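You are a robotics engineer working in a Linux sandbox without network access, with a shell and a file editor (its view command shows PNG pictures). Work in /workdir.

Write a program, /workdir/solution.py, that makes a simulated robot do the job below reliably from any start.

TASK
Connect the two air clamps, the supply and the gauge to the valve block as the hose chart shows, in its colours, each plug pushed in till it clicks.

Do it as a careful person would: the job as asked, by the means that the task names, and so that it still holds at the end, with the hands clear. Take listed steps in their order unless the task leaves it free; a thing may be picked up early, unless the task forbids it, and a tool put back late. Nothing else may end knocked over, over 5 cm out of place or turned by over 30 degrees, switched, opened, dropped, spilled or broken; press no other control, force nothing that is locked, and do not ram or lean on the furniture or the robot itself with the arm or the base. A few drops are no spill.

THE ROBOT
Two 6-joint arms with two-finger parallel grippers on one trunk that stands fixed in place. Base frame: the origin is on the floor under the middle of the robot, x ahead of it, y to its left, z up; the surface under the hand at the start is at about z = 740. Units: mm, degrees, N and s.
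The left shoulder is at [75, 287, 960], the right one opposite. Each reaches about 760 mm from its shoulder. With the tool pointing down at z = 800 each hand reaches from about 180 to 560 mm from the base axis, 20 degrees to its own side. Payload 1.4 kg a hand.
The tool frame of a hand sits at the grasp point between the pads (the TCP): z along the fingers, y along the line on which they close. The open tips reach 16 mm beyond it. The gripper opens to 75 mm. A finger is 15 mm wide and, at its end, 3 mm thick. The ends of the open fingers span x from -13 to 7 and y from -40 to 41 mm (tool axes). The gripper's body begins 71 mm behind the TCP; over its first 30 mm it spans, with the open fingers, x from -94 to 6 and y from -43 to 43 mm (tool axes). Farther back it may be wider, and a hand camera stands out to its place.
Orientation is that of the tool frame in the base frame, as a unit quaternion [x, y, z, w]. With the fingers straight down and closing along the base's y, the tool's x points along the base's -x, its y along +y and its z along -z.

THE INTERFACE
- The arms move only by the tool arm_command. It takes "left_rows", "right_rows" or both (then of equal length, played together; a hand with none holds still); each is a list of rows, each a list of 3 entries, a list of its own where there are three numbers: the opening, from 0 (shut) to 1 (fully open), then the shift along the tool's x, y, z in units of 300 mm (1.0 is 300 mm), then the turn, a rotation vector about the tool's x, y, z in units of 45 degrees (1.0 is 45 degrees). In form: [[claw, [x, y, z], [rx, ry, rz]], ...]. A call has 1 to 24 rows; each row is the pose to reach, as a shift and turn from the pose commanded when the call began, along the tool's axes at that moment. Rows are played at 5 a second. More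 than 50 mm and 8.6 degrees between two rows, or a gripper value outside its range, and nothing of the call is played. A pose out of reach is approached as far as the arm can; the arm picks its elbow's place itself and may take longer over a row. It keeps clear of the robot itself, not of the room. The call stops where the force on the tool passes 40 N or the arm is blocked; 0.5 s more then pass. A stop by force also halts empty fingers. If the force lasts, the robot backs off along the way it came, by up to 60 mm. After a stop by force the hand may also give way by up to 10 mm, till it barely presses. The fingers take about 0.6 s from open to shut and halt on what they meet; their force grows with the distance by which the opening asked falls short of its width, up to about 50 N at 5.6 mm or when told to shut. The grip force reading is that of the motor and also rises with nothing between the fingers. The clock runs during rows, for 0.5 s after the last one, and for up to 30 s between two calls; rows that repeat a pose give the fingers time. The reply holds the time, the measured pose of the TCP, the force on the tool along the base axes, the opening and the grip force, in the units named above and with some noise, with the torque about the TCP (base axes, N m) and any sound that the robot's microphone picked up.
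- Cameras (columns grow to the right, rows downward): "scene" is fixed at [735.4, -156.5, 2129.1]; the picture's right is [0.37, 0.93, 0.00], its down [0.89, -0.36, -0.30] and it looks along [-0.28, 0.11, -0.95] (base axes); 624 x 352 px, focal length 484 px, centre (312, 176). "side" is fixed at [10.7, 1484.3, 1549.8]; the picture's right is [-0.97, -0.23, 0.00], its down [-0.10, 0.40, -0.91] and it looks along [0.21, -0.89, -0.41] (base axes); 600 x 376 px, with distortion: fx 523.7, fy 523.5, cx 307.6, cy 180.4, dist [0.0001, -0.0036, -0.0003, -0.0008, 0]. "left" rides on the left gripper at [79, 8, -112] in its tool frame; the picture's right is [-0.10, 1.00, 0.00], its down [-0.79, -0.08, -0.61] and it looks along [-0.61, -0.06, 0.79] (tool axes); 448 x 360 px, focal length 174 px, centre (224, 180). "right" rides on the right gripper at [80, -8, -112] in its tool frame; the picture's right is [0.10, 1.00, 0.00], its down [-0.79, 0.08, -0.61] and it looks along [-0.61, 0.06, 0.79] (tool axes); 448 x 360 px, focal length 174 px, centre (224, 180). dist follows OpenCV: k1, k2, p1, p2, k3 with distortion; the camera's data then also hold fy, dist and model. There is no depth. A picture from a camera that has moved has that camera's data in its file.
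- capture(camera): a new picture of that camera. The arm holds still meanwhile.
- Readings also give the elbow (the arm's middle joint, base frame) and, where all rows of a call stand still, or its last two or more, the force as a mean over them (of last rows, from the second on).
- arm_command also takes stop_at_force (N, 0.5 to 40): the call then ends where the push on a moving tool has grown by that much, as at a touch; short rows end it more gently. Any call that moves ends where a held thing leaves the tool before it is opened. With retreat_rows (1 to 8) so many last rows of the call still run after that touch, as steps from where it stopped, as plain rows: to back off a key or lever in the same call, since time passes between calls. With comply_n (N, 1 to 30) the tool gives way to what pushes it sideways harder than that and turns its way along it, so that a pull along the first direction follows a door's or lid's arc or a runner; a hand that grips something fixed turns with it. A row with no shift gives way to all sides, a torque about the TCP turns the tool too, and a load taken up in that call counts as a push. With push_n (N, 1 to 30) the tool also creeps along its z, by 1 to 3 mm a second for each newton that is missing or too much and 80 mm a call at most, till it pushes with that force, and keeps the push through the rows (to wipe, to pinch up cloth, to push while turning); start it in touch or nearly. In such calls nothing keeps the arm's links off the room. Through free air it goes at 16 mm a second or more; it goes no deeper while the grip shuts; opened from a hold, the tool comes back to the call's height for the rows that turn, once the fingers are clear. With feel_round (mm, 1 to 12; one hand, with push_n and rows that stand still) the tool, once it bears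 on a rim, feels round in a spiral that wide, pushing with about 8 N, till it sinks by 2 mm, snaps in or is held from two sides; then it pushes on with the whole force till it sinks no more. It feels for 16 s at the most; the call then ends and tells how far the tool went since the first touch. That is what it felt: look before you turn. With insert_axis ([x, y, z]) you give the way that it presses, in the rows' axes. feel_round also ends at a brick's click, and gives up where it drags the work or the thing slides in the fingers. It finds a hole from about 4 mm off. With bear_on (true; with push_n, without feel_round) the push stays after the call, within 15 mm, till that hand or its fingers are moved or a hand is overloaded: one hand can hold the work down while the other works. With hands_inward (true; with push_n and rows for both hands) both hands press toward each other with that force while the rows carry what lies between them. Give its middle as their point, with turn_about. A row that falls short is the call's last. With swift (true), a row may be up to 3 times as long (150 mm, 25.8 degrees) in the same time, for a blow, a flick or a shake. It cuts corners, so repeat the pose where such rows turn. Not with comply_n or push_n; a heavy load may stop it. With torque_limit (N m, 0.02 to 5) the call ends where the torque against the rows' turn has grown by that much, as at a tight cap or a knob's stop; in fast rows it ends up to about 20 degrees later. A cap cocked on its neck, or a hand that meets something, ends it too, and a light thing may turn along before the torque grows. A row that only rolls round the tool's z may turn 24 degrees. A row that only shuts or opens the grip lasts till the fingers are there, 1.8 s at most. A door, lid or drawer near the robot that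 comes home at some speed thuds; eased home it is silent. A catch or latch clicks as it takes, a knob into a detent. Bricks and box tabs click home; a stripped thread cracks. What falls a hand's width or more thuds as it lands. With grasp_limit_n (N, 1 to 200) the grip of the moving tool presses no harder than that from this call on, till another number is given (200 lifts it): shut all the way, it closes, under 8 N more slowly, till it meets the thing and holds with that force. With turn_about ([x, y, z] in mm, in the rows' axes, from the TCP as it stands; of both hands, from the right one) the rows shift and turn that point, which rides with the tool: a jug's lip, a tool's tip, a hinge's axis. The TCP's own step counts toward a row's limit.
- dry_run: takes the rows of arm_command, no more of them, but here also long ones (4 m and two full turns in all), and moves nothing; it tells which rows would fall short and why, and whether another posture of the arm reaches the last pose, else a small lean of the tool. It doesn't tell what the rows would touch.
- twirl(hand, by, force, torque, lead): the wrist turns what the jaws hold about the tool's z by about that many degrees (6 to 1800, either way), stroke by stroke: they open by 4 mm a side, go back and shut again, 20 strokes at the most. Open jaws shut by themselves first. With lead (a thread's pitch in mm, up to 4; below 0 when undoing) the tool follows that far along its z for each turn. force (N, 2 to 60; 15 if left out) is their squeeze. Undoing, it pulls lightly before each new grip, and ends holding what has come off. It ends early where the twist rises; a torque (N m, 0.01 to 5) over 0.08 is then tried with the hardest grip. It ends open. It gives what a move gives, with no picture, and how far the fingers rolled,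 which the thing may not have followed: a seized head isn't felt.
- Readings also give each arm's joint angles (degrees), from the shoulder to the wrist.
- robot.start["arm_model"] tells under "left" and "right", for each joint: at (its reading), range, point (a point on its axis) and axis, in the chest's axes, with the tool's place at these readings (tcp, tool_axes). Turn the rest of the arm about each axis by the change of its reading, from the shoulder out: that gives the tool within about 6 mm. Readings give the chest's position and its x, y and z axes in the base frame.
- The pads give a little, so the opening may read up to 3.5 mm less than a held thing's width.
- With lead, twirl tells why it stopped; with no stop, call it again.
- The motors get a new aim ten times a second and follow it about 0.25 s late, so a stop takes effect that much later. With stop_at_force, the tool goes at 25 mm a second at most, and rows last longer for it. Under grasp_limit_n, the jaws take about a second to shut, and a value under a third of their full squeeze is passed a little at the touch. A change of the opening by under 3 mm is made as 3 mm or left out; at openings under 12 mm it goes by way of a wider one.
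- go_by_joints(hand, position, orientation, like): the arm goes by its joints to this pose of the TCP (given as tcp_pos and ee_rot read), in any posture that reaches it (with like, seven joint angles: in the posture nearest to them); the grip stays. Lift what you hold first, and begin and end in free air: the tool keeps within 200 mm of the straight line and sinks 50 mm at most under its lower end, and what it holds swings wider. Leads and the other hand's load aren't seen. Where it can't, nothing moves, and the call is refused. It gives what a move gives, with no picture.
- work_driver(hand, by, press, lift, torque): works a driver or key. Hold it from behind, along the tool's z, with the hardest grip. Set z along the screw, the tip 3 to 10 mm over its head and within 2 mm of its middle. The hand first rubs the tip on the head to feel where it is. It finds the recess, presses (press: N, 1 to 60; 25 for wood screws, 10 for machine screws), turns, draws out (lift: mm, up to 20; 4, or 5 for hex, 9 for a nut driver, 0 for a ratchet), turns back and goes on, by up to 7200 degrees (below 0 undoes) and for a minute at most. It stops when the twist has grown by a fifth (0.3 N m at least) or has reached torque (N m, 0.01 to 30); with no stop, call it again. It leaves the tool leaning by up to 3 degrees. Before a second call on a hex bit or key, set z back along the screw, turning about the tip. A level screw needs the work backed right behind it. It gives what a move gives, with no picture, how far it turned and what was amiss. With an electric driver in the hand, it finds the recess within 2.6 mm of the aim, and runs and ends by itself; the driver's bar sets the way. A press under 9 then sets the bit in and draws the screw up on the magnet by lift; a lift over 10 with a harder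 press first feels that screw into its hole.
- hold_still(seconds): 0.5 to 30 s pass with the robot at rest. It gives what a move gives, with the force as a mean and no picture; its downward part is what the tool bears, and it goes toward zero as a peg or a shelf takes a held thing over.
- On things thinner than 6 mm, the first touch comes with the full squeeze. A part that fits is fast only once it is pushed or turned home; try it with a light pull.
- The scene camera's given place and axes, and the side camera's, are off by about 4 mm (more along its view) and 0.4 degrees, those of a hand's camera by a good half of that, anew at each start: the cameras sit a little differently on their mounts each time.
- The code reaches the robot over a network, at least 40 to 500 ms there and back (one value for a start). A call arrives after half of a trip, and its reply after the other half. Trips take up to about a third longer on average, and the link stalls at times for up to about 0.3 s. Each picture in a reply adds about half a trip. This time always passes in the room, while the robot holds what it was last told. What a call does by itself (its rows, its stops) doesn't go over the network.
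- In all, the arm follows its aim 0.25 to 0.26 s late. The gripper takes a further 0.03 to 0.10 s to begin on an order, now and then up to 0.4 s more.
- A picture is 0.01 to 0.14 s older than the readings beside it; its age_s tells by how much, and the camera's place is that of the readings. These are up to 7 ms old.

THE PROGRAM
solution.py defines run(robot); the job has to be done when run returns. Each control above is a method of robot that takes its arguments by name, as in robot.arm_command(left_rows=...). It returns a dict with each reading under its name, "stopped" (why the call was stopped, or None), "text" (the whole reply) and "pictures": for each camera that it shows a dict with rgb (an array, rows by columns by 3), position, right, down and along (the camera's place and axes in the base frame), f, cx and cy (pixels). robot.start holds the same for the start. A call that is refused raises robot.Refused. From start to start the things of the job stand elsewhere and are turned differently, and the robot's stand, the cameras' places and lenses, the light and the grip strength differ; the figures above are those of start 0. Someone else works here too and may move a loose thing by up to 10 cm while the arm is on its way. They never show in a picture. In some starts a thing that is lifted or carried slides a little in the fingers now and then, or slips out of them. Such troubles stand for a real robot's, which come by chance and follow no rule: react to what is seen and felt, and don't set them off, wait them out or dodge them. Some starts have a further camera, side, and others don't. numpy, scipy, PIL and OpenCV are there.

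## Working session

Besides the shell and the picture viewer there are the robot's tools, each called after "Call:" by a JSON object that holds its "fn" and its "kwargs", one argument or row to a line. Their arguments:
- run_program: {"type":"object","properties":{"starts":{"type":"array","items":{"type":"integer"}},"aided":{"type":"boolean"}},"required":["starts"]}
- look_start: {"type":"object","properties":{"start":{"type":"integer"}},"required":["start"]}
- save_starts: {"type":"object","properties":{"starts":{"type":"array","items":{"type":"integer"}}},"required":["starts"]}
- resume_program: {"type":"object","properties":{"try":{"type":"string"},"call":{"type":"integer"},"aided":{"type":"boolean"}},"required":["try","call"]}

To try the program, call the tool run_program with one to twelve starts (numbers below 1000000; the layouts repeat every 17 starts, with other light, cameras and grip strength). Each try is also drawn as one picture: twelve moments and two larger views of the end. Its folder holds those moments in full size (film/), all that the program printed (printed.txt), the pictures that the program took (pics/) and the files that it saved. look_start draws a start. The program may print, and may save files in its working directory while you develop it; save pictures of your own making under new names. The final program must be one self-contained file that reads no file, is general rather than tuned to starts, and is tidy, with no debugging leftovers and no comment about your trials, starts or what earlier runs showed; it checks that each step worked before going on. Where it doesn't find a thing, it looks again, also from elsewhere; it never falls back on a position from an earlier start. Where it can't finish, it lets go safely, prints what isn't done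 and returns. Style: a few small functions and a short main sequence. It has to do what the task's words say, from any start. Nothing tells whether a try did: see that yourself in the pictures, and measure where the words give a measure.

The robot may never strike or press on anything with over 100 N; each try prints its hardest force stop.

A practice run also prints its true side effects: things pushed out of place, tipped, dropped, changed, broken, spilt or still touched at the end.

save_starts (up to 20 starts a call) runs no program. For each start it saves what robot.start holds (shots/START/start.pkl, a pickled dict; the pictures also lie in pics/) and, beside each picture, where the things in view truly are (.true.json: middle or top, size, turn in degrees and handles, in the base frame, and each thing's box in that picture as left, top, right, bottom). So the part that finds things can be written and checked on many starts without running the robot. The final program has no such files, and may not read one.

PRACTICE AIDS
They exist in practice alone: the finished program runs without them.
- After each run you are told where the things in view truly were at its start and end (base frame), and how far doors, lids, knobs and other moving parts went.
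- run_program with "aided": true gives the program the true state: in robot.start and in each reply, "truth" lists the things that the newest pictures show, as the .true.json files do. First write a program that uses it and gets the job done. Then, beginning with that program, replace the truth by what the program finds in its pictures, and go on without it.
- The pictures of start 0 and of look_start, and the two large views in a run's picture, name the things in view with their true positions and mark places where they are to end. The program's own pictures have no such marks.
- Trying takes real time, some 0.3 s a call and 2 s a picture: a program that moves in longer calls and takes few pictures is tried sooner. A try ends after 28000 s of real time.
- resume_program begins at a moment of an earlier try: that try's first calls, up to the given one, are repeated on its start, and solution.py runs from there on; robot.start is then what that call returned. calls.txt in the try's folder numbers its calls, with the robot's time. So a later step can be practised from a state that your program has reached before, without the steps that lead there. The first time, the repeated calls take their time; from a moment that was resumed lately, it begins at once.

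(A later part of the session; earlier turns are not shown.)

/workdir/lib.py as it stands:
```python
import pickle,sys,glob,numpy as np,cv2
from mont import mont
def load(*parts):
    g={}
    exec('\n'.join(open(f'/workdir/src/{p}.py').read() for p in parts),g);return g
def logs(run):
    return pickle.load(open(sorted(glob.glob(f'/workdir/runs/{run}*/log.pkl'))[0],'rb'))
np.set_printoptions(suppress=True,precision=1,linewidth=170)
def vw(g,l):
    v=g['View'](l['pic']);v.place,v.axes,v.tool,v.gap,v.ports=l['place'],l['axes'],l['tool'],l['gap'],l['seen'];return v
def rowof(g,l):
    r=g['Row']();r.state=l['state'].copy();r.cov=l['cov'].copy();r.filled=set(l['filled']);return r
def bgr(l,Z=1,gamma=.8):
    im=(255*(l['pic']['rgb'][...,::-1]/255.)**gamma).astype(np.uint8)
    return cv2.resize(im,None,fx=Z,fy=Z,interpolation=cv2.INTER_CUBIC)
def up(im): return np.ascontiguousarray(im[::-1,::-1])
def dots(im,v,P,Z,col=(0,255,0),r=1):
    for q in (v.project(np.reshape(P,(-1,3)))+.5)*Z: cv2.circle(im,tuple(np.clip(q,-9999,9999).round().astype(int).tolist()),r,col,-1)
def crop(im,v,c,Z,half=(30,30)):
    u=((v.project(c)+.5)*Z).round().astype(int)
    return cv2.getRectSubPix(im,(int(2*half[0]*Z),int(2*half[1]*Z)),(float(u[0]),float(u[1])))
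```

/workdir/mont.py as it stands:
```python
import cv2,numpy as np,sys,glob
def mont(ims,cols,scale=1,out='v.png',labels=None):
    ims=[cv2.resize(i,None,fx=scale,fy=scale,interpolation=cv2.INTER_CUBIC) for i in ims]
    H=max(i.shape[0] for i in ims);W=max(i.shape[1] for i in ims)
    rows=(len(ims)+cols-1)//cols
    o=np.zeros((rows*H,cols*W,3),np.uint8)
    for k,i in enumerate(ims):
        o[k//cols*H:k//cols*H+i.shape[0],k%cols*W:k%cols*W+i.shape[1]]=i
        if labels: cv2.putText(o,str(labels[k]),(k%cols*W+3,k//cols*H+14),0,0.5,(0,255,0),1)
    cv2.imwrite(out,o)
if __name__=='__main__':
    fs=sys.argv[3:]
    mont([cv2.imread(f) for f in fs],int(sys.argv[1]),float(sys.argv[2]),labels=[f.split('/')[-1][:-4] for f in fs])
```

```bash
cd /workdir; cat src/job.py; cat src/dbg.py
```

```text
def park(arm):
    arm.move((np.array([230, arm.sign * 400, 980]) - np.r_[arm.row.state[:2], 0], tool_axes(0, 0)))


def find_row(arm):
    """Looks for the row of ports, then at it from several sides to learn the arm's errors."""
    for x, y, z, tilt in ((330, 60, 900, 40), (360, 160, 900, 35), (340, -20, 880, 40), (400, 60, 920, 30)):
        arm.move((np.array([x, arm.sign * y, z]) - np.r_[arm.row.state[:2], 0], tool_axes(0, tilt)))
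        arm.look()
        if arm.oriented:
            break
    else:
        return False
    for x, y, z, yaw, tilt in ((-80, 70, 830, 0, 35), (-110, 330, 850, -25, 30), (-90, 180, 830, 25, 25)):
        arm.move((np.array([x, arm.sign * y, z]), tool_axes(arm.sign * yaw, tilt)))
        arm.look()
    return True


def survey(arm, again, missed):
    """A far view and two near ones of this arm's side, from elsewhere when it looks again."""
    views, shift = [], np.array([[0, 0], [-25, -65], [15, 65]][again % 3])
    for x, y, z in ((-200, 150, 950), (-80, 320, 860), (-80, 110, 860)):
        arm.move((np.r_[(shift + [x, y]) * [1, arm.sign], z], tool_axes(0, 0)))
        views.append(arm.look())
    return Scene(views, arm.row.filled, missed)


def grasp_pose(plug, along=0, tilt=TILT):
    """The fingertips beside the back of the sleeve, or so far along the plug's axis from there."""
    R = tool_axes(plug.yaw, tilt)
    pinch = plug.at(along - 8) + along / 8 * UP
    return np.r_[pinch[:2], max(pinch[2] - 2, REST_Z)] - 11.5 * R[:, 2], R


def clears_units(p, R):
    """Whether the gripper's body stays before the units or over them."""
    x, y, z = (p + grid([-94], [-43, 0, 43], [-71]) @ R.T).T
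    return all((x < 12) | (z > np.where(abs(y) > 300, 885, 856)))


def lean_for(arm, plug, along=0):
    """The tilt at which the hand gets at a plug: the one that suits its dip if it can, else another, else None."""
    best = min(TILT - plug.dip * (abs(plug.dip) > 4), TILT + 6)
    for tilt in (best, best + 9, best - 9, TILT, TILT + 10, 0):
        p, R = grasp_pose(plug, along, tilt)
        if clears_units(p, R) and arm.reaches(*((p + shift, R) for shift in ([-24, 0, 40], [-14, 0, -3], [8, 0, -3]))):
            return tilt


def find_again(view, plug):
    """The plug as a close view shows it, if it still lies there."""
    spots = plug.at(*grid(np.arange(-15, 16, 1.5), np.arange(-7.5, 8, 1.5)).T)
    near = [other for other in find_plugs(view, plug.colour, spots, plug.dip) if other.axes[:, 0] @ plug.axes[:, 0] > 0.9]
    fits = [fit_plug([view], guess, np.array([3, 3, 1.2, 4, 5]), (5, 3, 2, 1.5, 1.5)) for guess in near[:1] + [plug]]
    found = max(fits, key=lambda fit: fit.score)
    if found.score < 0.5 and not near:
        return None
    found.centre += 0.5 * ((plug.centre - found.centre) @ found.axes[:, 0]) * found.axes[:, 0]
    return found


def pick(arm, plug, along, tilt):
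    """Looks at a plug from close by and takes it. Tells whether the fingers hold something of the right width."""
    p, R = grasp_pose(plug, along, tilt)
    above = turn(plug.yaw * UP) @ [-8, 0, 38]
    arm.move((np.r_[(p + above)[:2], 845], R), (p + above + 5 * UP, R))
    arm.wobble(p + above, R)
    plug = find_again(arm.look(), plug)
    if plug is None:
        return False
    p, R = grasp_pose(plug, along, tilt)
    heights = np.clip(np.linspace(1, -0.35, 15), -0.03, 1)
    arm.strain(p + np.outer(heights, above), R, arm.dither(15, np.linspace(0.8, 0.3, 15)))
    if abs((arm.pose()[0] - p) @ plug.axes).max() > 7:
        return False
    arm.grip(2)
    return (11.5 if along == 0 else 3.2) < arm.width < 15.5


def carry(arm, goal, height, axes):
    """Draws the held plug out from under the ports, lifts it so high and brings the hand to the goal."""
    p, R = arm.pose()
    clear = np.array([min(p[0], -75), p[1], p[2] + 6])
    over = np.array([min(goal[0], -85), goal[1], height])
    arm.move((clear, R), (np.r_[clear[:2], height], R), (over, axes), (goal, axes), stride=20)


def passes_fitted(arm, y):
    low, high = sorted((arm.pose()[0][1], y))
    return any(low - 25 < PORT_Y[port] < high + 25 for port in arm.row.filled)


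def let_go(arm):
    arm.grip(OPEN_GAP)
    p, R = arm.pose()
    clear = p - 45 * R[:, 2]
    clear[0] = max(clear[0], min(p[0], -145))
    arm.move((clear, R), (np.r_[clear[:2], 870], R))


def held_plug(view, colour):
    """The plug between the fingers in the tool's frame, if it sits well enough to be pushed in."""
    p, R = view.tool
    axes = R @ tool_axes(0, TILT).T
    guess = Plug(colour, p - axes @ GRIP, axes)
    plug = max((fit_plug([view], guess, np.array([5, 2, 1.2, 8, 1.5]), start=start) for start in (0, 7, -7)),
               key=lambda plug: plug.score)
    ahead = (plug.centre - p) @ plug.axes[:, 0]
    if view.gap < 11 or plug.score < 0.6 or not 7 < ahead < 24 or norm(turn_of(plug.axes @ axes.T)) > 14:
        return None
    return Plug(colour, (plug.centre - p) @ R, R.T @ plug.axes)


def levelled(held):
    """The tool axes that have the held plug level and pointing ahead."""
    return turn(AHEAD * -np.degrees(np.arcsin(held.axes[1, 2]))) @ held.axes.T


def before(arm, port):
    """The place of the plug's nose from which the hand's camera sees the bore over it, between the fingers."""
    return PORTS[port] + [-24, 3 * arm.sign, -7]


def line_up(arm, port):
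    """Brings the held plug level before the port. Returns how it sits in the fingers, or None if badly."""
    R = tool_axes(0, TILT)
    nose = (NOSE * AHEAD - GRIP) @ R
    for aside in (0, 0, 4, -4):
        goal = before(arm, port) + aside * LEFT
        arm.wobble(goal - 11 * SIGHT - R @ nose, R)
        arm.creep(nose, goal)
        view = arm.look()
        held = held_plug(view, COLOUR[port])
        if held is None or norm(turn_of(levelled(held) @ R.T)) < 5 and (port in view.ports or len(view.ports) > 2):
            break
        R, nose = levelled(held), held.at(NOSE)
    return held


def press(arm, place, R, force):
    """Pushes the plug ahead with this force, or pulls, and eases off. Returns how far the hand has gone from the place."""
    ramp = np.linspace(0, force, 2 + abs(force) // 4)[1:]
    forces = np.r_[np.sign(force) * np.array([1, 2]), ramp, [force] * 3, ramp[-2::-1], 0]
    offsets = arm.dither(len(forces), 0.45)
    offsets[:2] = 0
    arm.strain([place + 4 * np.sign(force) * AHEAD] * len(forces), R, offsets, forces)
    return arm.pose()[0] - place


def push_home(arm, R):
    """Pushes a plug that has entered its bore until it clicks, easing the grip between the pushes."""
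    for force in (33, 35, 37):
        place = arm.pose()[0]
        press(arm, place, R, force)
        if arm.clicked:
            break
        arm.grip(19)
        R = tool_axes(0, TILT)
        arm.wobble(arm.pose()[0], R)
        arm.grip(2)
    return arm.clicked


def insert(arm, port):
    """Feels for the bore with the held plug and pushes it home. Tells whether it clicked."""
    for aside, up in ((0, 0), (0, 1.5), (-2, 0), (2, 0), (0, -2)):
        held = line_up(arm, port)
        if held is None:
            return False
        nose, R, arm.clicked = held.at(NOSE), levelled(held), False
        for ahead, rise in ((-11, -2), (-2, -0.5), (8, -2.7)):
            arm.creep(nose, PORTS[port] + [ahead, aside, up + rise])
        p, axes = arm.pose()
        place = p + (axes - R) @ nose
        went = press(arm, place, R, 13)
        entered = went[0] > 3 and norm(went[1:]) < 6
        if arm.clicked or entered and push_home(arm, R):
            return True
        place = arm.pose()[0]
        forces = np.interp(np.arange(11), [0, 3, 5, 8], [0, 1, 1, 0]) * (-10 if entered else -1)
        arm.strain(place - np.outer(np.interp(np.arange(11), [5, 10], [0, 30]), AHEAD), R, arm.dither(11, 0.6), forces)
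    return False


def lay_down(arm, place, along, tilt, height):
    goal, R = grasp_pose(place, along, tilt)
    carry(arm, goal - 4 * UP, height, R)


def connect(arm, scene, plug, tilt):
    goal = before(arm, plug.port) + GRIP - (NOSE + 11) * AHEAD + 4 * UP
    if pick(arm, plug, 0, tilt):
        carry(arm, goal, goal[2] + 42 * passes_fitted(arm, goal[1]), tool_axes(0, TILT))
        if insert(arm, plug.port):
            arm.row.filled.add(plug.port)
        elif arm.width > 11:
            lay_down(arm, Plug(plug.colour, np.array([-95, goal[1], REST_Z]), np.eye(3)), 0, TILT, goal[2])
    else:
        scene.missed.append(plug.at(0))
    let_go(arm)


def shift(arm, scene, plug, urgent):
    """Lays a plug down at a free spot, taking it wherever it is easiest to get at."""
    ways = sorted((0, -20, -42), key=lambda along: scene.effort(plug, along) - along / 150)
    along, tilt = next(((along, tilt) for along in ways if (tilt := lean_for(arm, plug, along)) is not None), (0, None))
    places = (Plug(plug.colour, spot, np.eye(3)) for spot in scene.free_spots(plug, urgent)[:40])
    place = next((place for place in places if lean_for(arm, place) == TILT), None)
    if place and tilt is not None and pick(arm, plug, along, tilt):
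        over = passes_fitted(arm, place.centre[1]) and cramp(plug, scene.hoses) < 0.5
        lay_down(arm, place, along, min(tilt + max(plug.dip, 0), TILT + 6), 832 if over else arm.pose()[0][2] + 10)
    else:
        scene.missed.append(plug.at(along))
    let_go(arm)


def within_reach(arm, plug):
    return any(lean_for(arm, plug, along) is not None for along in (0, -42))


def next_plug(arm, scene):
    """The plug that this arm had best fit next."""
    def rank(plug):
        return scene.cost(plug) - 0.3 * (plug.mate.port in scene.filled) - 0.1 * (plug.colour == "red")

    plugs = [plug for plug in scene.plugs if plug.port is not None and arm.serves(plug.port)]
    return next((plug for plug in sorted(plugs, key=rank) if within_reach(arm, plug)), None)


def step(arm, scene, shifts):
    """Fits the easiest plug or, if none is easy, moves what is in the way. Tells whether there was anything to do."""
    plug = next_plug(arm, scene)
    if plug is None:
        return False
    tilt = lean_for(arm, plug)
    askew = tilt is None or abs(tilt + plug.dip - TILT) > 10
    troubles = {**scene.harms(plug), plug: scene.effort(plug) + 10 * askew}
    worst = next((other for other in sorted(troubles, key=troubles.get, reverse=True)
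                  if troubles[other] > 0.6 + 0.5 * shifts[plug.port] and within_reach(arm, other)), None)
    if worst:
        shift(arm, scene, worst, plug.port)
        shifts[plug.port] += 1
    else:
        connect(arm, scene, plug, tilt)
    return True


def untangle(arm, scene):
    """Moves a plug whose hose cannot be followed, so that it shows better."""
    plugs = [plug for plug in scene.plugs if plug.port is None and arm.sign * plug.centre[1] > -60]
    if plugs:
        shift(arm, scene, min(plugs, key=scene.effort), None)


def work(arms):
    """Each arm in turn fills the ports on its side; a last look at each side shows whether they stayed filled."""
    filled, missed, shifts = arms[0].row.filled, [], np.zeros(len(PORTS))
    for arm in arms * ROUNDS:
        if not (arm.oriented or find_row(arm)):
            park(arm)
            continue
        ports, again = set(filter(arm.serves, range(len(PORTS)))), 0
        if ports <= filled:
            continue
        for _ in range(STEPS):
            scene = survey(arm, again, missed)
            if ports <= filled:
                break
            again = 0 if step(arm, scene, shifts) else again + 1
            if again == 3:
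                untangle(arm, scene)
                break
        park(arm)


def run(robot):
    row = Row()
    arms = [Arm(robot, side, row) for side in ("left", "right")]
    try:
        park(arms[1])
        work(arms)
    except robot.Refused as refusal:
        print("Stopped by a refused call:", refusal)
        for arm in arms:
            let_go(arm)
    for port in sorted(set(range(len(PORTS))) - row.filled):
        print(f"Not done: no {COLOUR[port]} plug has clicked into {PORT_NAMES[port]}.")

import pickle as _pk, time as _tm, sys as _sys, traceback as _tb
np.set_printoptions(suppress=True,precision=1,linewidth=170,floatmode='fixed',sign=' ')
LOG=[];EV=[];TAG=[''];TRUTH=[None];CALLS=[0];ARMS={}
class _Counting:
    def __init__(s,r): s._r=r;s.start=r.start;s.Refused=r.Refused
    def __getattr__(s,n):
        f=getattr(s._r,n)
        def g(**k):
            r=f(**k);CALLS[0]+=1
            x=[l for l in r['text'].split('\n') if 'out of reach' in l or not l.startswith(('left','right','clock','chest','stops so','taken'))] if n!='dry_run' else []
            if x: P('   !',[y.replace('; the commanded pose is now the measured one','').replace('stopped in ','')[:130] for y in x])
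            return r
        return g
def P(*a): print(f'[{CALLS[0]}]',*a)
def _look(self):
    r=self.robot.capture(camera=self.side);picture=r['pictures'][self.side];TRUTH[0]=r.get('truth')
    v=self.register(picture)
    LOG.append(dict(pic=picture,side=self.side,place=v.place,axes=v.axes,tool=v.tool,gap=v.gap,seen=v.ports,angles=self.angles,reading=self.reading,state=self.row.state.copy(),cov=self.row.cov.copy(),filled=set(self.row.filled),tag=_sys._getframe(1).f_code.co_name,truth=TRUTH[0],call=CALLS[0]))
    v.n=len(LOG)-1
    return v
Arm.look=_look
_init=Arm.__init__
def _i(self,*a): _init(self,*a);ARMS[self.side]=self
Arm.__init__=_i
SNAP={}
def snap():
    a=ARMS['left'];SNAP[CALLS[0]]=dict(state=a.row.state.copy(),cov=a.row.cov.copy(),filled=set(a.row.filled),arms={k:dict(aim=x.aim,gap=x.gap,looked=x.looked,oriented=x.oriented) for k,x in ARMS.items()})
def dump():
    _pk.dump(LOG,open('log.pkl','wb'));_pk.dump(SNAP,open('snap.pkl','wb'))
def rel(a):
    p,R=a.pose();k=abs(PORT_Y-p[1]).argmin();return f'{p-[0,PORT_Y[k],PORT_Z] if TAG[0]=="insert" else p} {turn_of(R@tool_axes(0,TILT).T)} w{a.width} t{a.reply["clock"]:.0f}'
def wrap(name,after,owner=None,before=None):
    f=getattr(owner,name) if owner else globals()[name]
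    def g(*a,**k):
        if not owner and name in('pick','insert','survey','carry','let_go'): TAG[0]=name;snap()
        if before: before(*a,**k)
        r=f(*a,**k);after(r,*a,**k);return r
    setattr(owner,name,g) if owner else globals().__setitem__(name,g)
def ps(p): return f'{p.colour} {p.centre[:2].round().astype(int)} y{p.yaw:.0f} d{p.dip:.0f} s{p.score:.2f}'
LIMIT=[1100]
def _sv(r,arm,again,missed):
    if arm.reply['clock']>LIMIT[0]: raise TimeoutError
    P('SURVEY',arm.side,'pic',len(LOG)-3,sorted(arm.row.filled),f't{arm.reply["clock"]:.0f}')
    for p in sorted(r.plugs,key=lambda p:-p.centre[1]):
        if arm.sign*p.centre[1]>-160: print('       ',ps(p),'->',p.port,f'e{r.effort(p):.2f}','' if p.port is None else f'c{r.cost(p):.2f}')
wrap('survey',_sv)
wrap('connect',lambda *a:None,before=lambda arm,sc,p,t:P('CONNECT',ps(p),'->',p.port,'tilt',round(t)))
wrap('shift',lambda *a:None,before=lambda arm,sc,p,*a:P('SHIFT',ps(p),a))
wrap('find_again',lambda r,v,p:P('   again',r and ps(r),r and (r.centre-p.centre)@p.axes,'pic',len(LOG)-1))
wrap('pick',lambda r,arm,p,*a:P('  pick',a,r,rel(arm)))
wrap('carry',lambda r,arm,g,h,R:P('  carry',g,round(h),'err',arm.pose()[0]-g,'w',arm.width))
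wrap('let_go',lambda r,arm:None)
def _hp(r,v,c):
    T=tool_axes(0,TILT);P('  held',None if r is None else f'{T@r.centre} {turn_of(T@r.axes)}','w',v.gap,'ports',LOG[-1]['seen'],'pic',len(LOG)-1)
wrap('held_plug',_hp)
NOSE_T=[np.zeros(3)]
def _n(arm):
    p,R=arm.pose();n=p+R@NOSE_T[0];k=abs(PORT_Y-n[1]).argmin();return f'{n-PORTS[k]} {turn_of(R@tool_axes(0,TILT).T)}'
def _cr(r,arm,tip,goal):
    NOSE_T[0]=tip;p,R=arm.pose()
    if goal[0]>0: P('   touch',_n(arm),'prev',*EV[-2:])
    EV.append(p+R@tip-goal)
wrap('creep',_cr,Arm)
def _st(r,arm,p,R,s,f=0):
    if TAG[0]!='insert' or np.ndim(f)==0: P('   wob',len(p),arm.pose()[0]-p[-1])
    else: P(f'   push {f[abs(f).argmax()]:.0f}',_n(arm))
wrap('strain',_st,Arm)
wrap('insert',lambda r,arm,port:P(' insert',port,r))
_lc=link_costs
def link_costs(v,pl):
    r=_lc(v,pl);print('      links',pl[0].colour,[f'P{p.port}' if p.port is not None else int(p.centre[1]) for p in pl],r[np.triu_indices(len(pl),1)]);return r
_run=run
def run(robot):
    print('wall',_tm.strftime('%H:%M:%S'))
    try: main(_Counting(robot))
    except Exception: _tb.print_exc(file=_sys.stdout)
    dump()
    print('FILLED',sorted(ARMS['left'].row.filled),'cpu',round(_tm.process_time()),'wall',_tm.strftime('%H:%M:%S'))
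main=_run
def restore(robot,run,call):
    S=_pk.load(open(__import__('glob').glob(f'/workdir/runs/{run}*/snap.pkl')[0],'rb'))[call];CALLS[0]=call
    row=Row();row.state,row.cov,row.filled=S['state'],S['cov'],S['filled']
    arms=[Arm(robot,s,row) for s in('left','right')] if 'left_joint angles' in robot.start else None
    for a in arms:
        a.__dict__.update(S['arms'][a.side])
    return arms
def truth_of(arm,colour,origin,port):
    r=arm.robot.capture(camera=arm.side);m=np.r_[origin,0]+PORTS[port]
    t=min((t for t in r['truth'] if t['name']==colour+' hose plug'),key=lambda t:norm(np.array(t['centre'])-m))
    LOG.append(dict(pic=r['pictures'][arm.side]))
    return f"TRUE nose {np.array(t['centre'])+[26,0,0]-m} yaw {t['yaw']+90} tilt {t['tilt']} pic {len(LOG)-1}"
```

```bash
cd /workdir; cat sm.py; cat t2.py; cat t9.py; cat t10.py; ls runs | tail -5; nproc
```

```text
import sys,re,glob
f=glob.glob(f'runs/{sys.argv[1]}*/printed.txt')[0];out=''
for l in open(f):
    l=l.rstrip();m=re.match(r'\[(\d+)\]\s*(.*)',l)
    if not m:
        if l.startswith(('FILLED','Not done','Traceback','Stopped')) or 'Error' in l: out+='\n'+l
        continue
    n,t=m.groups();t=re.sub(r'\[\s+','[',re.sub(r'\s+',' ',t)).replace('np.float64','')
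    if t.startswith('SURVEY'): w=t.split();out+=f'\n[{n}] {w[1][0].upper()} p{w[3]} {w[-1]} '
    elif t.startswith(('CONNECT','SHIFT')): out+=t.replace('CONNECT','C').replace('SHIFT','S')+' '
    elif t.startswith('again None'): out+='LOST '
    elif t.startswith('pick'):
        a=re.match(r'pick \((-?\d+), \(?(-?\d+)',t);out+=f"pick{a.group(1) if a.group(1)!='0' else ''}{'+' if 'True' in t else 'FAIL'} "
    elif t.startswith('held'): out+='h0 ' if 'None' in t else 'h%.0f '%float(re.findall(r'-?\d+\.\d',t)[4]) if 0 else ('hNone ' if 'None' in t else 'h ')
    elif t.startswith('touch'): out+='t(%s,%s,%s) '%tuple(re.findall(r'-?\d+\.\d',t)[:3])
    elif t.startswith('push'): out+='%sN:%s '%(t.split()[1],re.findall(r'-?\d+\.\d',t)[0])
    elif t.startswith('insert'): out+='OK' if 'True' in t else 'NO'
    elif t.startswith('!'):
        for k,v in (('snap','*'),('pop','POP '),('thud','THUD '),('passed its limit','F40 '),('out of reach','OOR '),('left the','SLIP '),('leave','SLIP ')):
            if k in t: out+=v
print(out)
from lib import *
L=logs(sys.argv[1]);ids=list(map(int,sys.argv[4:]))
mont([up(bgr(L[i],float(sys.argv[3]))) for i in ids],int(sys.argv[2]),labels=[f"{i} {L[i].get('tag')} {L[i].get('seen')}" for i in ids])
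from lib import *
import time
g=load('core','plug','plan');globals().update({k:g[k] for k in g if not k.startswith('__')})
L=logs(sys.argv[1]);ks=list(map(int,sys.argv[2:]))
for k in ks:
    V=[vw(g,l) for l in L[k:k+3]];st=L[k+2]['state'];fill=L[k+2]['filled'];sg=1 if L[k]['side']=='left' else -1
    T={tuple(t['centre']):t for l in L[k:k+3] for t in l['truth'] or [] if 'plug' in t['name']}.values()
    O=np.array(eval(__import__('os').environ.get('O','[486,-51,0]')))
    t0=time.time();print('--',k,sorted(fill));used=set()
    for c in('yellow','blue','red','white'):
        for p in loose_plugs(V,c,fill):
            if sg*p.centre[1]<-150: continue
            t=min((t for t in T if t['name'].startswith(c)),key=lambda t:norm(t['centre']-O-p.at(2)),default=None)
            d=p.at(2)-(t['centre']-O) if t else np.ones(3)*99
            if norm(d)<20: used.add(tuple(t['centre']))
            print(f'{c:6}{p.centre} y{p.yaw:4.0f} dip{p.dip:4.0f} s{p.score:.2f} {(10*np.array(p.shares)).astype(int)} slip{abs(p.slips).max():.1f}',f'err{d} yaw{(p.yaw-t["yaw"]-90+90)%180-90:4.0f} tilt {90-t["tilt"]}' if norm(d)<20 else 'FALSE')
    print('   missing',[(t['name'][:4],(t['centre']-O).tolist()) for t in T if t['centre'][2]<778 and sg*(t['centre']-O)[1]>-150 and all(norm(np.array(u)-t['centre'])>5 for u in used)],f'{time.time()-t0:.1f}s')
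from lib import *
import re
g=load('core','plug','plan','job');globals().update({k:g[k] for k in g if not k.startswith('__')})
run=sys.argv[1];L=logs(run);O=np.array(eval(sys.argv[2]))
txt=open(glob.glob(f'runs/{run}*/printed.txt')[0]).read().split('\n')
for i,l in enumerate(txt):
    m=re.search(r'held (.*) w .*pic (\d+)',l)
    if not m: continue
    k=int(m.group(2));v=vw(g,L[k]);p,R=v.tool;port=abs(PORT_Y-p[1]).argmin();c=COLOUR[port]
    h=held_plug(v,c)
    if h is None: print(k,port,c,'None');continue
    pl=Plug(c,p+R@h.centre,R@h.axes)
    t=min((t for t in L[k]['truth'] if t['name']==c+' hose plug'),key=lambda t:norm(t['centre']-O-pl.at(2)),default=None)
    e=pl.at(2)-(t['centre']-O) if t else np.zeros(3)
    nx=' '.join(re.sub(r'\s+',' ',x[x.index(']')+1:]).split('prev')[0] for x in txt[i+1:i+3] if 'touch' in x or 'push' in x)
    print(k,port,c[0],f's{h.score:.2f} a{(tool_axes(0,30)@h.centre)[0]:.0f} err{e} perp{e[2]+.42*e[0]:4.1f} yaw{pl.yaw:3.0f}/{t["yaw"]+90 if t else 0:2.0f} dip{pl.dip:3.0f}/{90-t["tilt"] if t else 0:2}',nx if len(sys.argv)>3 else '')
041_start1
042_start0
043_start0
044_start0
045_start2
2
```

```bash
cd /workdir; python3 sm.py 045 | cut -c1-220 | head -150
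```

```text
[15] L p4 t24 C blue [-106 251] y-22 d3 s0.93 -> 1 tilt 30 pick+ h0 NO
[35] L p9 t65 C red [-127 13] y6 d1 s0.95 -> 2 tilt 30 pick+ h t(4.3,-0.7,-1.7) 13N:9.6 33N:14.3 *35N:53.3 OK
[63] L p14 t129 C red [-131 -56] y-67 d3 s0.80 -> 4 tilt 30 pick+ h t(8.2,-2.1,-2.5) 13N:14.3 *33N:24.0 OK
[87] L p19 t183 C blue [-122 129] y-20 d2 s0.95 -> 5 tilt 30 pick+ h0 NO
[107] L p24 t225 C blue [-81 17] y-38 d9 s0.65 -> 5 tilt 21 pick+ h0 NO
[127] L p29 t266 C blue [-88 2] y-47 d9 s0.83 -> 5 tilt 21 pick+ h t(6.5,2.1,-4.5) 13N:12.1 -1N:-18.6 h t(5.9,-0.3,-2.1) 13N:11.1 -1N:-18.5 h t(6.4,-1.7,-3.0) 13N:10.6 -1N:-19.4 h t(5.6,5.3,-4.5) 13N:10.3 -1N:-22.0 h t(5
[183] L p38 t401 C yellow [-146 356] y71 d5 s0.84 -> 0 tilt 25 pick+ h h t(6.8,0.3,-3.8) 13N:14.9 33N:20.4 *35N:30.5 OK
[214] L p44 t474 S yellow [-9 307] y48 d3 s0.72 (3,) pick+ 
[233] L p48 t508 C blue [-66 277] y43 d2 s0.85 -> 1 tilt 30 pick+ h0 NO
[253] L p53 t550 C blue [-63 269] y40 d2 s0.86 -> 1 tilt 30 pick+ h t(6.7,1.3,-3.4) 13N:14.1 *33N:23.7 OK
[277] L p58 t602 S yellow [-10 209] y-8 d19 s0.54 (3,) pickFAIL 
[294] L p62 t630 S yellow [-10 208] y-7 d18 s0.53 (3,) pick-20+ POP 
[322] R p70 t678 C red [-39 -28] y0 d2 s0.83 -> 6 tilt 30 pick+ h0 NO
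[342] R p75 t718 C red [-83 -17] y9 d2 s0.88 -> 6 tilt 30 pick+ h t(2.8,-0.5,-1.9) 13N:8.4 *33N:18.6 OK
[366] R p80 t770 C blue [-140 -159] y30 d1 s0.93 -> 7 tilt 30 pick+ h0 NO
[386] R p85 t812 C blue [-83 -224] y-17 d1 s0.90 -> 9 tilt 30 pick+ h t(3.3,-1.1,-5.1) 13N:3.4 -1N:-28.3 h t(5.0,0.8,-1.1) 13N:11.6 *33N:20.8 OK
[418] R p91 t884 C red [-44 -128] y-11 d1 s0.89 -> 10 tilt 30 pick+ h t(2.5,0.2,-2.1) 13N:8.4 *33N:17.3 OK
[442] R p96 t937 C blue [-66 -54] y36 d5 s0.81 -> 7 tilt 25 pick+ h0 NO
[462] R p101 t979 C white [-72 -318] y14 d1 s0.83 -> 8 tilt 30 F40 pick+ h t(2.0,0.0,-1.6) 13N:7.9 *33N:16.8 OK
[486] R p106 t1033 C white [-95 -300] y-40 d1 s0.86 -> 11 tilt 30 pick+ h h t(4.0,0.9,-2.2) 13N:7.1 33N:13.5 35N:17.5 *F40 37N:26.8 OK
Traceback (most recent call last):
TimeoutError
FILLED [0, 1, 4, 5, 6, 8, 9, 10, 11] cpu 62 wall 14:51:07
```

View /workdir/start0/pics/000_scene.png

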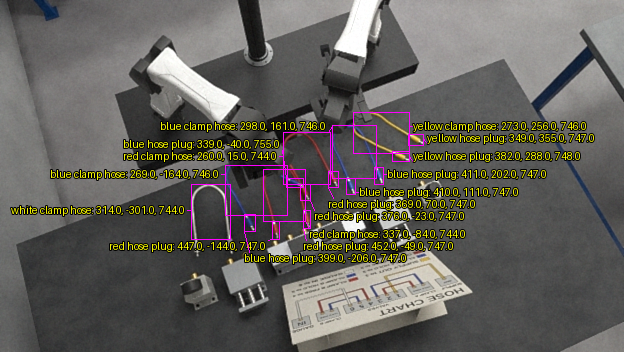

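```bash
cd /workdir; cat lib.py; python3 sm.py 044 | cut -c1-200; python3 t2.py 044 3 1.3 4 9 14 19 24 29
```

```text
import pickle,sys,glob,numpy as np,cv2
from mont import mont
def load(*parts):
    g={}
    exec('\n'.join(open(f'/workdir/src/{p}.py').read() for p in parts),g);return g
def logs(run):
    return pickle.load(open(sorted(glob.glob(f'/workdir/runs/{run}*/log.pkl'))[0],'rb'))
np.set_printoptions(suppress=True,precision=1,linewidth=170)
def vw(g,l):
    v=g['View'](l['pic']);v.place,v.axes,v.tool,v.gap,v.ports=l['place'],l['axes'],l['tool'],l['gap'],l['seen'];return v
def rowof(g,l):
    r=g['Row']();r.state=l['state'].copy();r.cov=l['cov'].copy();r.filled=set(l['filled']);return r
def bgr(l,Z=1,gamma=.8):
    im=(255*(l['pic']['rgb'][...,::-1]/255.)**gamma).astype(np.uint8)
    return cv2.resize(im,None,fx=Z,fy=Z,interpolation=cv2.INTER_CUBIC)
def up(im): return np.ascontiguousarray(im[::-1,::-1])
def dots(im,v,P,Z,col=(0,255,0),r=1):
    for q in (v.project(np.reshape(P,(-1,3)))+.5)*Z: cv2.circle(im,tuple(np.clip(q,-9999,9999).round().astype(int).tolist()),r,col,-1)
def crop(im,v,c,Z,half=(30,30)):
    u=((v.project(c)+.5)*Z).round().astype(int)
    return cv2.getRectSubPix(im,(int(2*half[0]*Z),int(2*half[1]*Z)),(float(u[0]),float(u[1])))

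[15] L p4 t18 C red [-118 120] y4 d1 s0.93 -> 2 tilt 30 F40 pick+ h t(5.6,0.2,-2.4) 13N:12.1 *33N:21.9 OK
[39] L p9 t62 C red [-109 28] y-36 d1 s0.69 -> 4 tilt 30 pick+ h t(6.8,-0.7,-2.1) 13N:13.1 *33N:21.3 OK
[63] L p14 t105 C blue [-76 251] y-4 d1 s0.85 -> 1 tilt 30 pick+ h t(5.5,-0.4,-2.1) 13N:8.4 -1N:-20.7 h t(5.9,-0.0,-1.2) 13N:11.0 *33N:19.6 OK
[95] L p20 t164 C yellow [-139 399] y51 d2 s0.89 -> 0 tilt 30 pick+ h t(6.7,0.1,-2.5) 13N:9.8 33N:17.2 *35N:23.1 OK
[123] L p25 t217 S red [-35 -5] y-9 d1 s0.83 (5,) pick+ 
[142] L p29 t243 C blue [-41 141] y-17 d0 s0.84 -> 5 tilt 30 pick+ h t(4.1,-0.1,-1.6) 13N:10.9 *33N:20.7 OK
[166] L p34 t289 S yellow [-26 294] y41 d27 s0.55 (3,) pick+ THUD 
[185] L p38 t315 S yellow [-21 281] y23 d29 s0.62 (3,) pick+ 
[204] L p42 t340 S yellow [-24 270] y15 d29 s0.45 (3,) pick-20+ 
[223] L p46 t366 
[229] L p49 t375 S yellow [-26 259] y3 d30 s0.43 (3,) pickFAIL 
[246] L p53 t396 S yellow [-24 259] y6 d29 s0.34 (3,) pick-20FAIL 
[272] R p61 t430 C white [-78 -320] y-12 d2 s0.90 -> 11 tilt 30 pick+ h t(1.7,0.4,-1.2) 13N:9.1 *33N:17.2 OK
[296] R p66 t473 C blue [-89 -155] y11 d1 s0.92 -> 9 tilt 30 pick+ h t(3.1,0.6,-2.7) 13N:10.5 33N:19.2 *35N:17.7 OK
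[324] R p71 t527 C red [-58 -85] y1 d2 s0.91 -> 10 tilt 30 pick+ h t(3.9,0.8,-2.2) 13N:11.0 *33N:19.3 OK
[348] R p76 t572 C red [-67 -21] y42 d3 s0.81 -> 6 tilt 30 pick+ h t(3.2,1.6,-2.0) 13N:10.2 *33N:19.1 OK
[372] R p81 t616 S blue [-52 -43] y31 d5 s0.79 (7,) pick-20+ 
[391] R p85 t641 S blue [-52 -43] y28 d6 s0.80 (7,) pick-20+ 
[410] R p89 t667 C blue [-74 -54] y29 d7 s0.82 -> 7 tilt 23 pick+ h t(5.0,0.3,-1.9) 13N:7.8 -1N:-22.4 h t(5.5,0.9,-0.4) 13N:7.5 -1N:-22.4 h t(5.9,-0.0,-1.0) 13N:7.9 -1N:-22.0 h t(2.9,2.7,-5.2) 13N:3.3
[467] R p98 t781 C blue [-86 -58] y30 d7 s0.87 -> 7 tilt 23 pick+ h t(4.7,0.8,-1.9) 13N:10.6 *33N:19.1 OK
[491] R p103 t824 S white [-48 -226] y4 d15 s0.75 (8,) pickFAIL 
[508] R p107 t845 S white [-49 -222] y1 d23 s0.54 (8,) pick-42+ 
[527] R p111 t871 S white [-49 -222] y-1 d25 s0.65 (8,) pick-42+ POP 
[546] R p115 t896 S red [-32 -220] y-15 d18 s0.75 (10,) pickFAIL 
[564] L p119 t920 C yellow [-16 248] y6 d24 s0.37 -> 3 tilt 15 pickFAIL 
[578] L p123 t941 
[584] L p126 t948 S yellow [-18 252] y4 d34 s0.38 (3,) pick-42+ F40 
[603] L p130 t978 
[609] L p133 t986 S yellow [-19 259] y9 d32 s0.40 (3,) pickFAIL 
[626] L p137 t1007 
[632] L p140 t1014 S yellow [-17 257] y7 d31 s0.45 (3,) pick-20FAIL 
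[649] L p144 t1036 
[655] L p147 t1044 S yellow [-16 255] y5 d31 s0.41 (3,) pick-42+ 
[674] L p151 t1070 C yellow [-47 231] y-21 d23 s0.62 -> 3 tilt 16 pick+ POP THUD h0 NO
Traceback (most recent call last):
TimeoutError
FILLED [0, 2, 4, 5, 6, 7, 9, 11] cpu 90 wall 14:16:34
```

View /workdir/v.png

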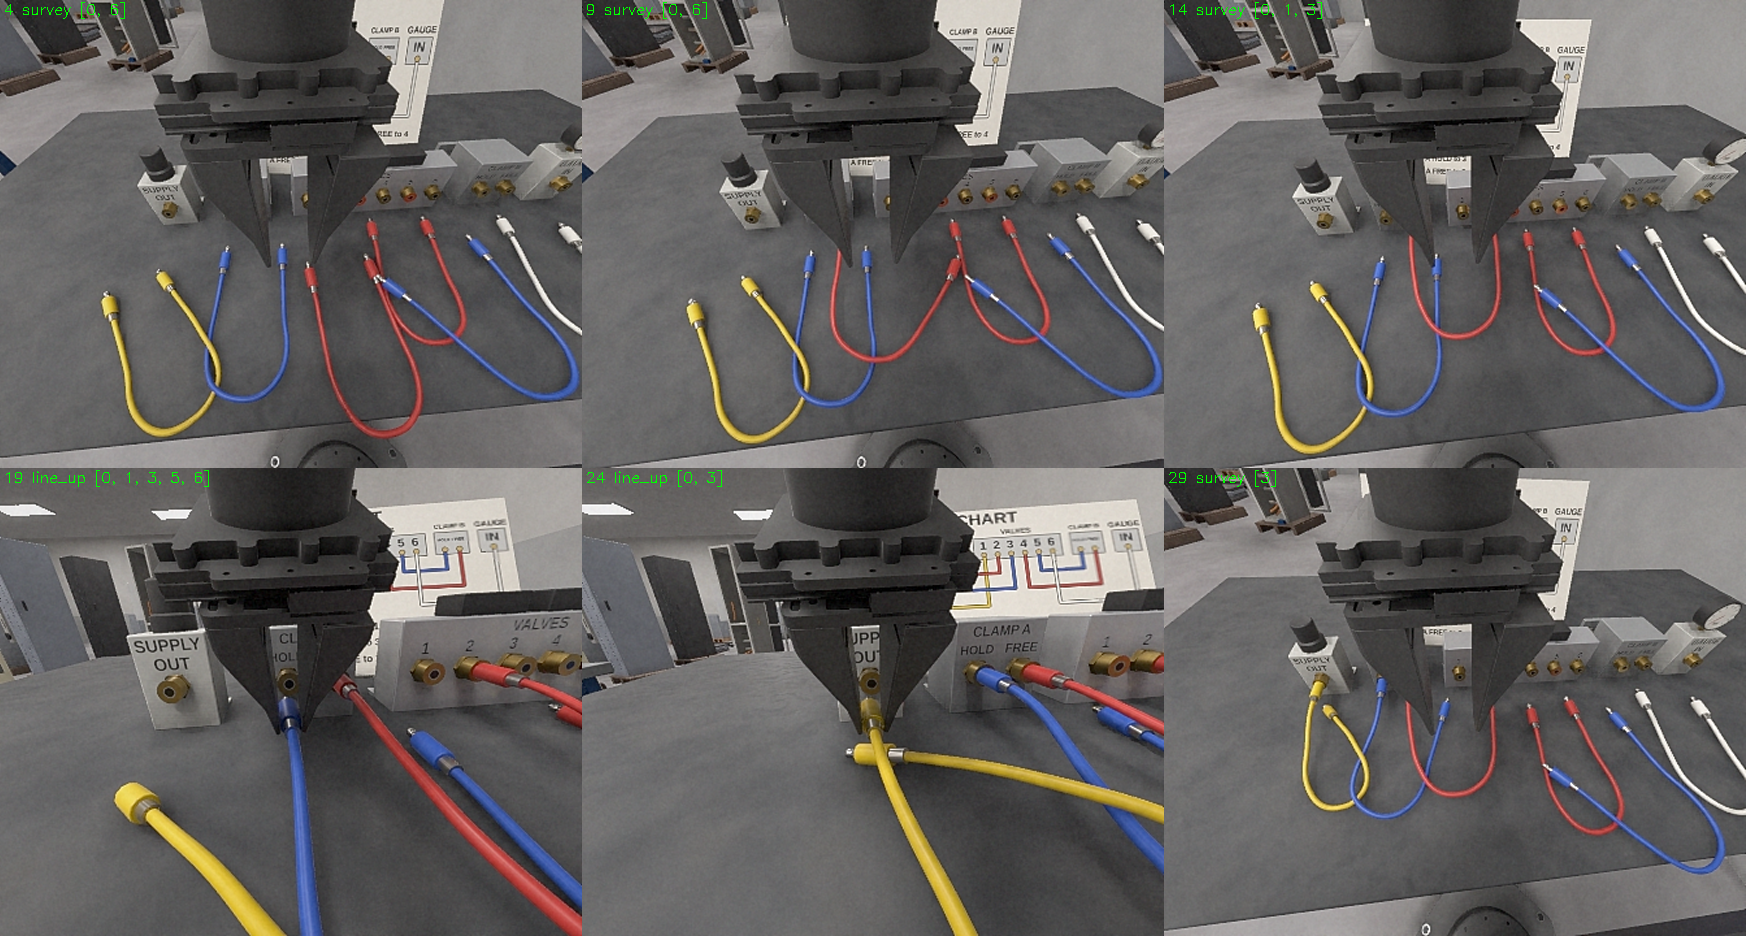

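```bash
cd /workdir; cat src/e11.py; grep -n -B4 -A3 "passed its limit" runs/044*/printed.txt runs/045*/printed.txt | cut -c1-230 | sed 's/runs.04._start..printed.txt//' ; grep -h "pick (" runs/044*/printed.txt runs/045*/printed.txt | cut -c1-120 | head -50
```

```text
PLAY=np.array([0.4,1.3,1.0,0.9,0.85,0.6])
def nudge(arm,offsets):
    tcp,axes,_=arm.chain(arm.angles);p,R=arm.aim
    return arm.play([(p+q-tcp,T@axes.T@R) for q,T,_ in (arm.chain(arm.angles+o) for o in offsets)],49)
def creep(arm,tip,goal,n=3,first=False):
    p,R=arm.pose();J=arm.jacobian
    lever=np.radians(np.cross(J[3:].T,arm.reading[1]@tip)).T
    back=turn(-arm.row.state[2]*UP)
    dq=np.r_[np.linalg.solve((back@(J[:3]+lever))[:,:3],goal-p-R@tip),0,0,0]
    s=np.sign(dq)
    if first: take=s*PLAY
    else:
        s=np.where(abs(dq)>0.04,s,arm.sides);take=(s-arm.sides)*PLAY
        take[0]+=0.35*(s[0]-arm.sides[0])/2
    arm.sides=s;a0=arm.angles
    nudge(arm,[take+dq*k/n for k in list(range(1,n+1))+[n]])
    p,R=arm.pose()
    return f'{p+R@tip-goal} dq {dq[:3]} s{s[:3].astype(int)}'
def main(robot):
    arms=restore(robot,'042',23);arm=arms[0];TAG[0]='insert'
    global P
    PP=P;P=lambda *a:None
    level=tool_axes(0,TILT);rng=np.random.default_rng(0);O=np.array([486,-51.])
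    for port in (2,0,4,6,7):
        goal=before(arm,port);p,R=arm.pose()
        arm.move((np.r_[goal[0]-35,p[1:]],level),(np.r_[goal[0]-35,p[1],830],level),(np.r_[goal[0]-35,goal[1],830],level),stride=20)
        for rep in range(4):
            arm.wobble(goal-12*SIGHT,level)
            a=creep(arm,np.zeros(3),goal,first=True)
            view=arm.look();held=held_plug(view,'red')
            if held is None: PP('none');continue
            tip=held.at(NOSE);m=PORTS[port]
            b=creep(arm,tip,m-9*SIGHT)
            c=creep(arm,tip,m-2*SIGHT)
            d=creep(arm,tip,m+8*SIGHT,4)
            p,R=arm.pose();t=truth_of(arm,'red',O,port)
            PP(port,'held',level@held.centre,turn_of(level@held.axes),view.ports);PP('   ',a);PP('   ',b);PP('   ',c);PP('    touch',p+R@tip-m,t)
            f=np.array([1,2,4,7,10,10,10,5,2,1.]);sw=arm.dither(10,.4);sw[:2]=0
            arm.strain([p+4*AHEAD]*10,R,sw,f)
            q,S=arm.pose();went=q-p;IN=(q+S@tip-m)[0]>10
            PP('    push',q+S@tip-m,'IN' if IN else '--')
            arm.strain([q]*5+[q-[8,0,0],q-[16,0,0],q-[24,0,0]],R,arm.dither(8,.6),[0,-3,-7,-7,-3,0,0,0] if IN else [0,0,-1,-1,-1,0,0,0])
-13-        red [-39 -96] y-8 d2 s0.93 -> 10 e0.24 c1.24
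-14-[17] CONNECT red [-118  120] y4 d1 s0.93 -> 2 tilt 30
-15-[19]    wob 19 [-2.2  2.0 -0.6]
-16-[20]    again red [-117  120] y4 d1 s0.98 [ 1.6 -0.2 -0.1] pic 7
:17:[21]    ! ['row 14 (left hand): the force on the tool passed its limit at 40 N (the readings are from after the stop)']
-18-[21]    wob 15 [-1.6  0.5  2.4]
-19-[22]   pick (0, np.float64(30.0)) True [-131.8  119.4  758.8] [ 0.2  0.2  3.6] w13.3 t32
-20-[23]   carry [-77.0 201.0 792.3] 792 err [-12.5   1.3  -9.5] w 13.3
--
-410-[591]    wob 19 [-1.1  0.5 -2.9]
-411-[592]    again yellow [-16 251] y4 d38 s0.96 [ 2.4 -1.6 -0.8] pic 129
-412-[593]    wob 15 [ 0.7 -0.5  2.7]
-413-[594]   pick (-42, np.float64(5.200147856989325)) True [-56.1 245.5 791.3] [-1.7 24.5  4.1] w8.9 t966
:414:[595]    ! ['row 9 (left hand): the force on the tool passed its limit at 56 N (the readings are from after the stop)']
-415-[595]   carry [-156.8  252.3  752.8] 801 err [68.0 -8.8 57.0] w 18.1
-416-      links white ['P11', -202, -406] [ 40.0  40.0  40.0]
-417-[603] SURVEY left pic 130 [0, 1, 2, 4, 5, 6, 7, 9, 11] t978
--
-379-        white [ -48 -411] y13 d2 s0.93 -> 11 e0.00 c0.63
-380-[464] CONNECT white [ -72 -318] y14 d1 s0.83 -> 8 tilt 30
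-381-[466]    wob 19 [-1.0  0.7 -2.1]
-382-[467]    again white [ -73 -318] y14 d2 s0.93 [-1.2  0.1  1.0] pic 104
:383:[468]    ! ['row 14 (right hand): the force on the tool passed its limit at 40 N (the readings are from after the stop)']
-384-[468]    wob 15 [-3.1 -1.4  2.0]
-385-[469]   pick (0, np.float64(30.0)) True [ -89.3 -322.0  758.7] [  0.3   0.7  13.8] w13.4 t995
-386-[470]   carry [ -77.0 -113.0  792.3] 834 err [ -0.5 -11.6   2.6] w 13.4
--
-412-[507]    wob 19 [ 2.9  1.6 -4.4]
-413-[509]    ! ['row 11 (right hand): the arm was blocked']
-414-[509]    push 35 [ 17.5   1.5   1.5] [-0.2 -1.7 -0.2]
-415-[511]    wob 19 [ 3.7  1.4 -0.5]
:416:[513]    ! ['heard: snap', 'row 11 (right hand): the force on the tool passed its limit at 40 N (the readings are from after the stop)']
-417-[513]    push 37 [ 26.8   1.0   1.1] [ 0.1 -0.8 -0.4]
-418-[513]  insert 11 True
-419-Traceback (most recent call last):
[22]   pick (0, np.float64(30.0)) True [-131.8  119.4  758.8] [ 0.2  0.2  3.6] w13.3 t32
[46]   pick (0, np.float64(30.0)) True [-118.6   35.0  758.9] [  0.1  -0.1 -37.3] w13.3 t75
[70]   pick (0, np.float64(30.0)) True [-92.1 252.2 758.4] [ 0.2  0.0 -3.8] w13.3 t118
[102]   pick (0, np.float64(30.0)) True [-151.7  389.9  758.4] [  0.3   0.1  50.7] w13.3 t178
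[133]   pick (0, np.float64(30.0)) True [-51.1   0.3 757.3] [ 0.4  0.4 -9.0] w13.3 t231
[149]   pick (0, np.float64(30.0)) True [-56.5 145.3 757.3] [  0.1   0.4 -17.3] w13.3 t257
[176]   pick (0, 30.0) True [-36.1 286.0 765.0] [  0.3   0.1  40.2] w13.3 t302
[195]   pick (0, 30.0) True [-31.5 273.9 771.0] [ 0.2 -0.2 20.9] w13.7 t328
[214]   pick (-20, 30.0) True [-53.4 261.4 777.5] [ 0.5 -0.2 13.7] w8.9 t354
[238]   pick (0, 30.0) False [-44.9 263.2 773.7] [ 1.0  1.0  3.8] w25.9 t387
[255]   pick (-20, 30.0) False [-53.4 254.7 786.8] [-0.2 -0.0  6.0] w25.9 t409
[279]   pick (0, np.float64(30.0)) True [ -92.4 -318.9  759.9] [ -0.1  -0.1 -11.9] w13.3 t444
[303]   pick (0, np.float64(30.0)) True [-102.7 -156.0  759.4] [ 0.0 -0.0 11.4] w13.3 t487
[331]   pick (0, np.float64(30.0)) True [-72.7 -86.4 759.1] [-0.1  0.2  0.3] w13.3 t540
[355]   pick (0, np.float64(30.0)) True [-78.6 -30.9 759.2] [-0.1  0.4 42.0] w13.3 t586
[382]   pick (-20, np.float64(25.17297959889123)) True [-78.3 -59.7 761.4] [-1.3  4.4 31.3] w8.9 t630
[401]   pick (-20, np.float64(23.787123169717276)) True [-79.9 -57.4 760.8] [-1.5  6.0 28.5] w8.9 t656
[417]   pick (0, np.float64(23.165118662385442)) True [-82.6 -59.7 760.2] [-1.6  6.7 28.6] w13.3 t681
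[474]   pick (0, np.float64(23.42883936983141)) True [-94.3 -63.0 760.4] [-1.9  6.1 29.8] w13.3 t795
[500]   pick (0, np.float64(23.578953048824186)) False [ -65.1 -231.1  778.2] [-0.8  7.3 11.7] w26.3 t836
[518]   pick (-42, np.float64(7.0377927659624255)) True [ -88.3 -229.4  787.1] [-1.9 23.1  4.8] w5.2 t859
[537]   pick (-42, np.float64(4.83232263274687)) True [ -86.8 -228.3  789.9] [-2.0 25.6  2.8] w5.2 t884
[555]   pick (0, np.float64(21.40211266215757)) False [ -53.8 -213.4  792.0] [  1.4  10.8 -13.7] w25.9 t908
[570]   pick (0, np.float64(14.53730569198968)) False [-28.4 246.9 777.5] [-0.9 16.0  3.3] w25.9 t932
[594]   pick (-42, np.float64(5.200147856989325)) True [-56.1 245.5 791.3] [-1.7 24.5  4.1] w8.9 t966
[618]   pick (0, 30.0) False [-37.0 252.4 794.5] [-0.3  1.3  8.8] w25.9 t998
[641]   pick (-20, 30.0) False [-53.4 252.5 788.7] [ 0.1  0.8  7.3] w26.3 t1027
[665]   pick (-42, 30.0) True [-67.0 247.4 787.5] [-1.0  0.6  4.7] w4.4 t1058
[681]   pick (0, np.float64(15.990209560539668)) True [-58.6 240.9 769.9] [  3.5  14.5 -19.9] w13.3 t1083
[22]   pick (0, np.float64(30.0)) True [-122.6  257.7  757.2] [  0.0   0.5 -22.0] w13.3 t41
[42]   pick (0, np.float64(30.0)) True [-138.0   12.6  760.5] [-0.4 -0.5  6.7] w13.3 t82
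[70]   pick (0, np.float64(30.0)) True [-135.9  -43.4  758.8] [  0.1   0.2 -66.5] w13.3 t146
[94]   pick (0, np.float64(30.0)) True [-133.8  132.7  758.4] [ -0.0  -0.1 -20.3] w13.4 t199
[114]   pick (0, np.float64(20.737955282744913)) True [-89.9  23.7 757.4] [  3.0   9.1 -38.0] w13.8 t242
[134]   pick (0, np.float64(20.593776310561935)) True [-95.0   9.4 758.9] [  3.7   9.1 -46.7] w13.6 t283
[190]   pick (0, np.float64(24.922084985834022)) True [-150.9  347.0  757.6] [-2.7  4.7 70.7] w13.4 t418
[224]   pick (0, np.float64(39.0)) True [-17.4 297.8 758.8] [ 3.8 -8.8 48.6] w13.3 t492
[240]   pick (0, np.float64(30.0)) True [-75.3 269.4 756.3] [  0.2   0.1  43.1] w13.4 t525
[260]   pick (0, np.float64(30.0)) True [-72.6 262.4 757.0] [ 0.0 -0.2 39.8] w13.4 t567
[286]   pick (0, np.float64(20.015011344937157)) False [-30.2 211.3 794.4] [ 0.8 12.1 -8.1] w26.4 t618
[304]   pick (-20, np.float64(12.496731621331943)) True [-41.6 207.1 771.0] [ 0.1 17.9 -7.8] w12.8 t647
[329]   pick (0, np.float64(30.0)) True [-53.7 -28.1 758.9] [-0.1  0.2 -0.6] w13.4 t694
[349]   pick (0, np.float64(30.0)) True [-94.4 -19.6 759.6] [ 0.2 -0.0  8.2] w13.4 t735
[373]   pick (0, np.float64(30.0)) True [-153.2 -166.2  760.0] [  0.3   0.3  31.0] w13.4 t787
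[393]   pick (0, np.float64(30.0)) True [ -95.9 -219.2  759.2] [  0.0  -0.1 -17.2] w13.4 t830
[425]   pick (0, np.float64(30.0)) True [ -59.3 -124.4  759.1] [ -0.1   0.1 -11.2] w13.4 t901
[449]   pick (0, np.float64(25.12351746534509)) True [-77.1 -61.3 760.1] [-1.6  4.9 36.0] w13.4 t954
[469]   pick (0, np.float64(30.0)) True [ -89.3 -322.0  758.7] [  0.3   0.7  13.8] w13.4 t995
[493]   pick (0, np.float64(30.0)) True [-105.4 -290.3  759.4] [ -0.4  -0.2 -40.3] w13.4 t1050
```

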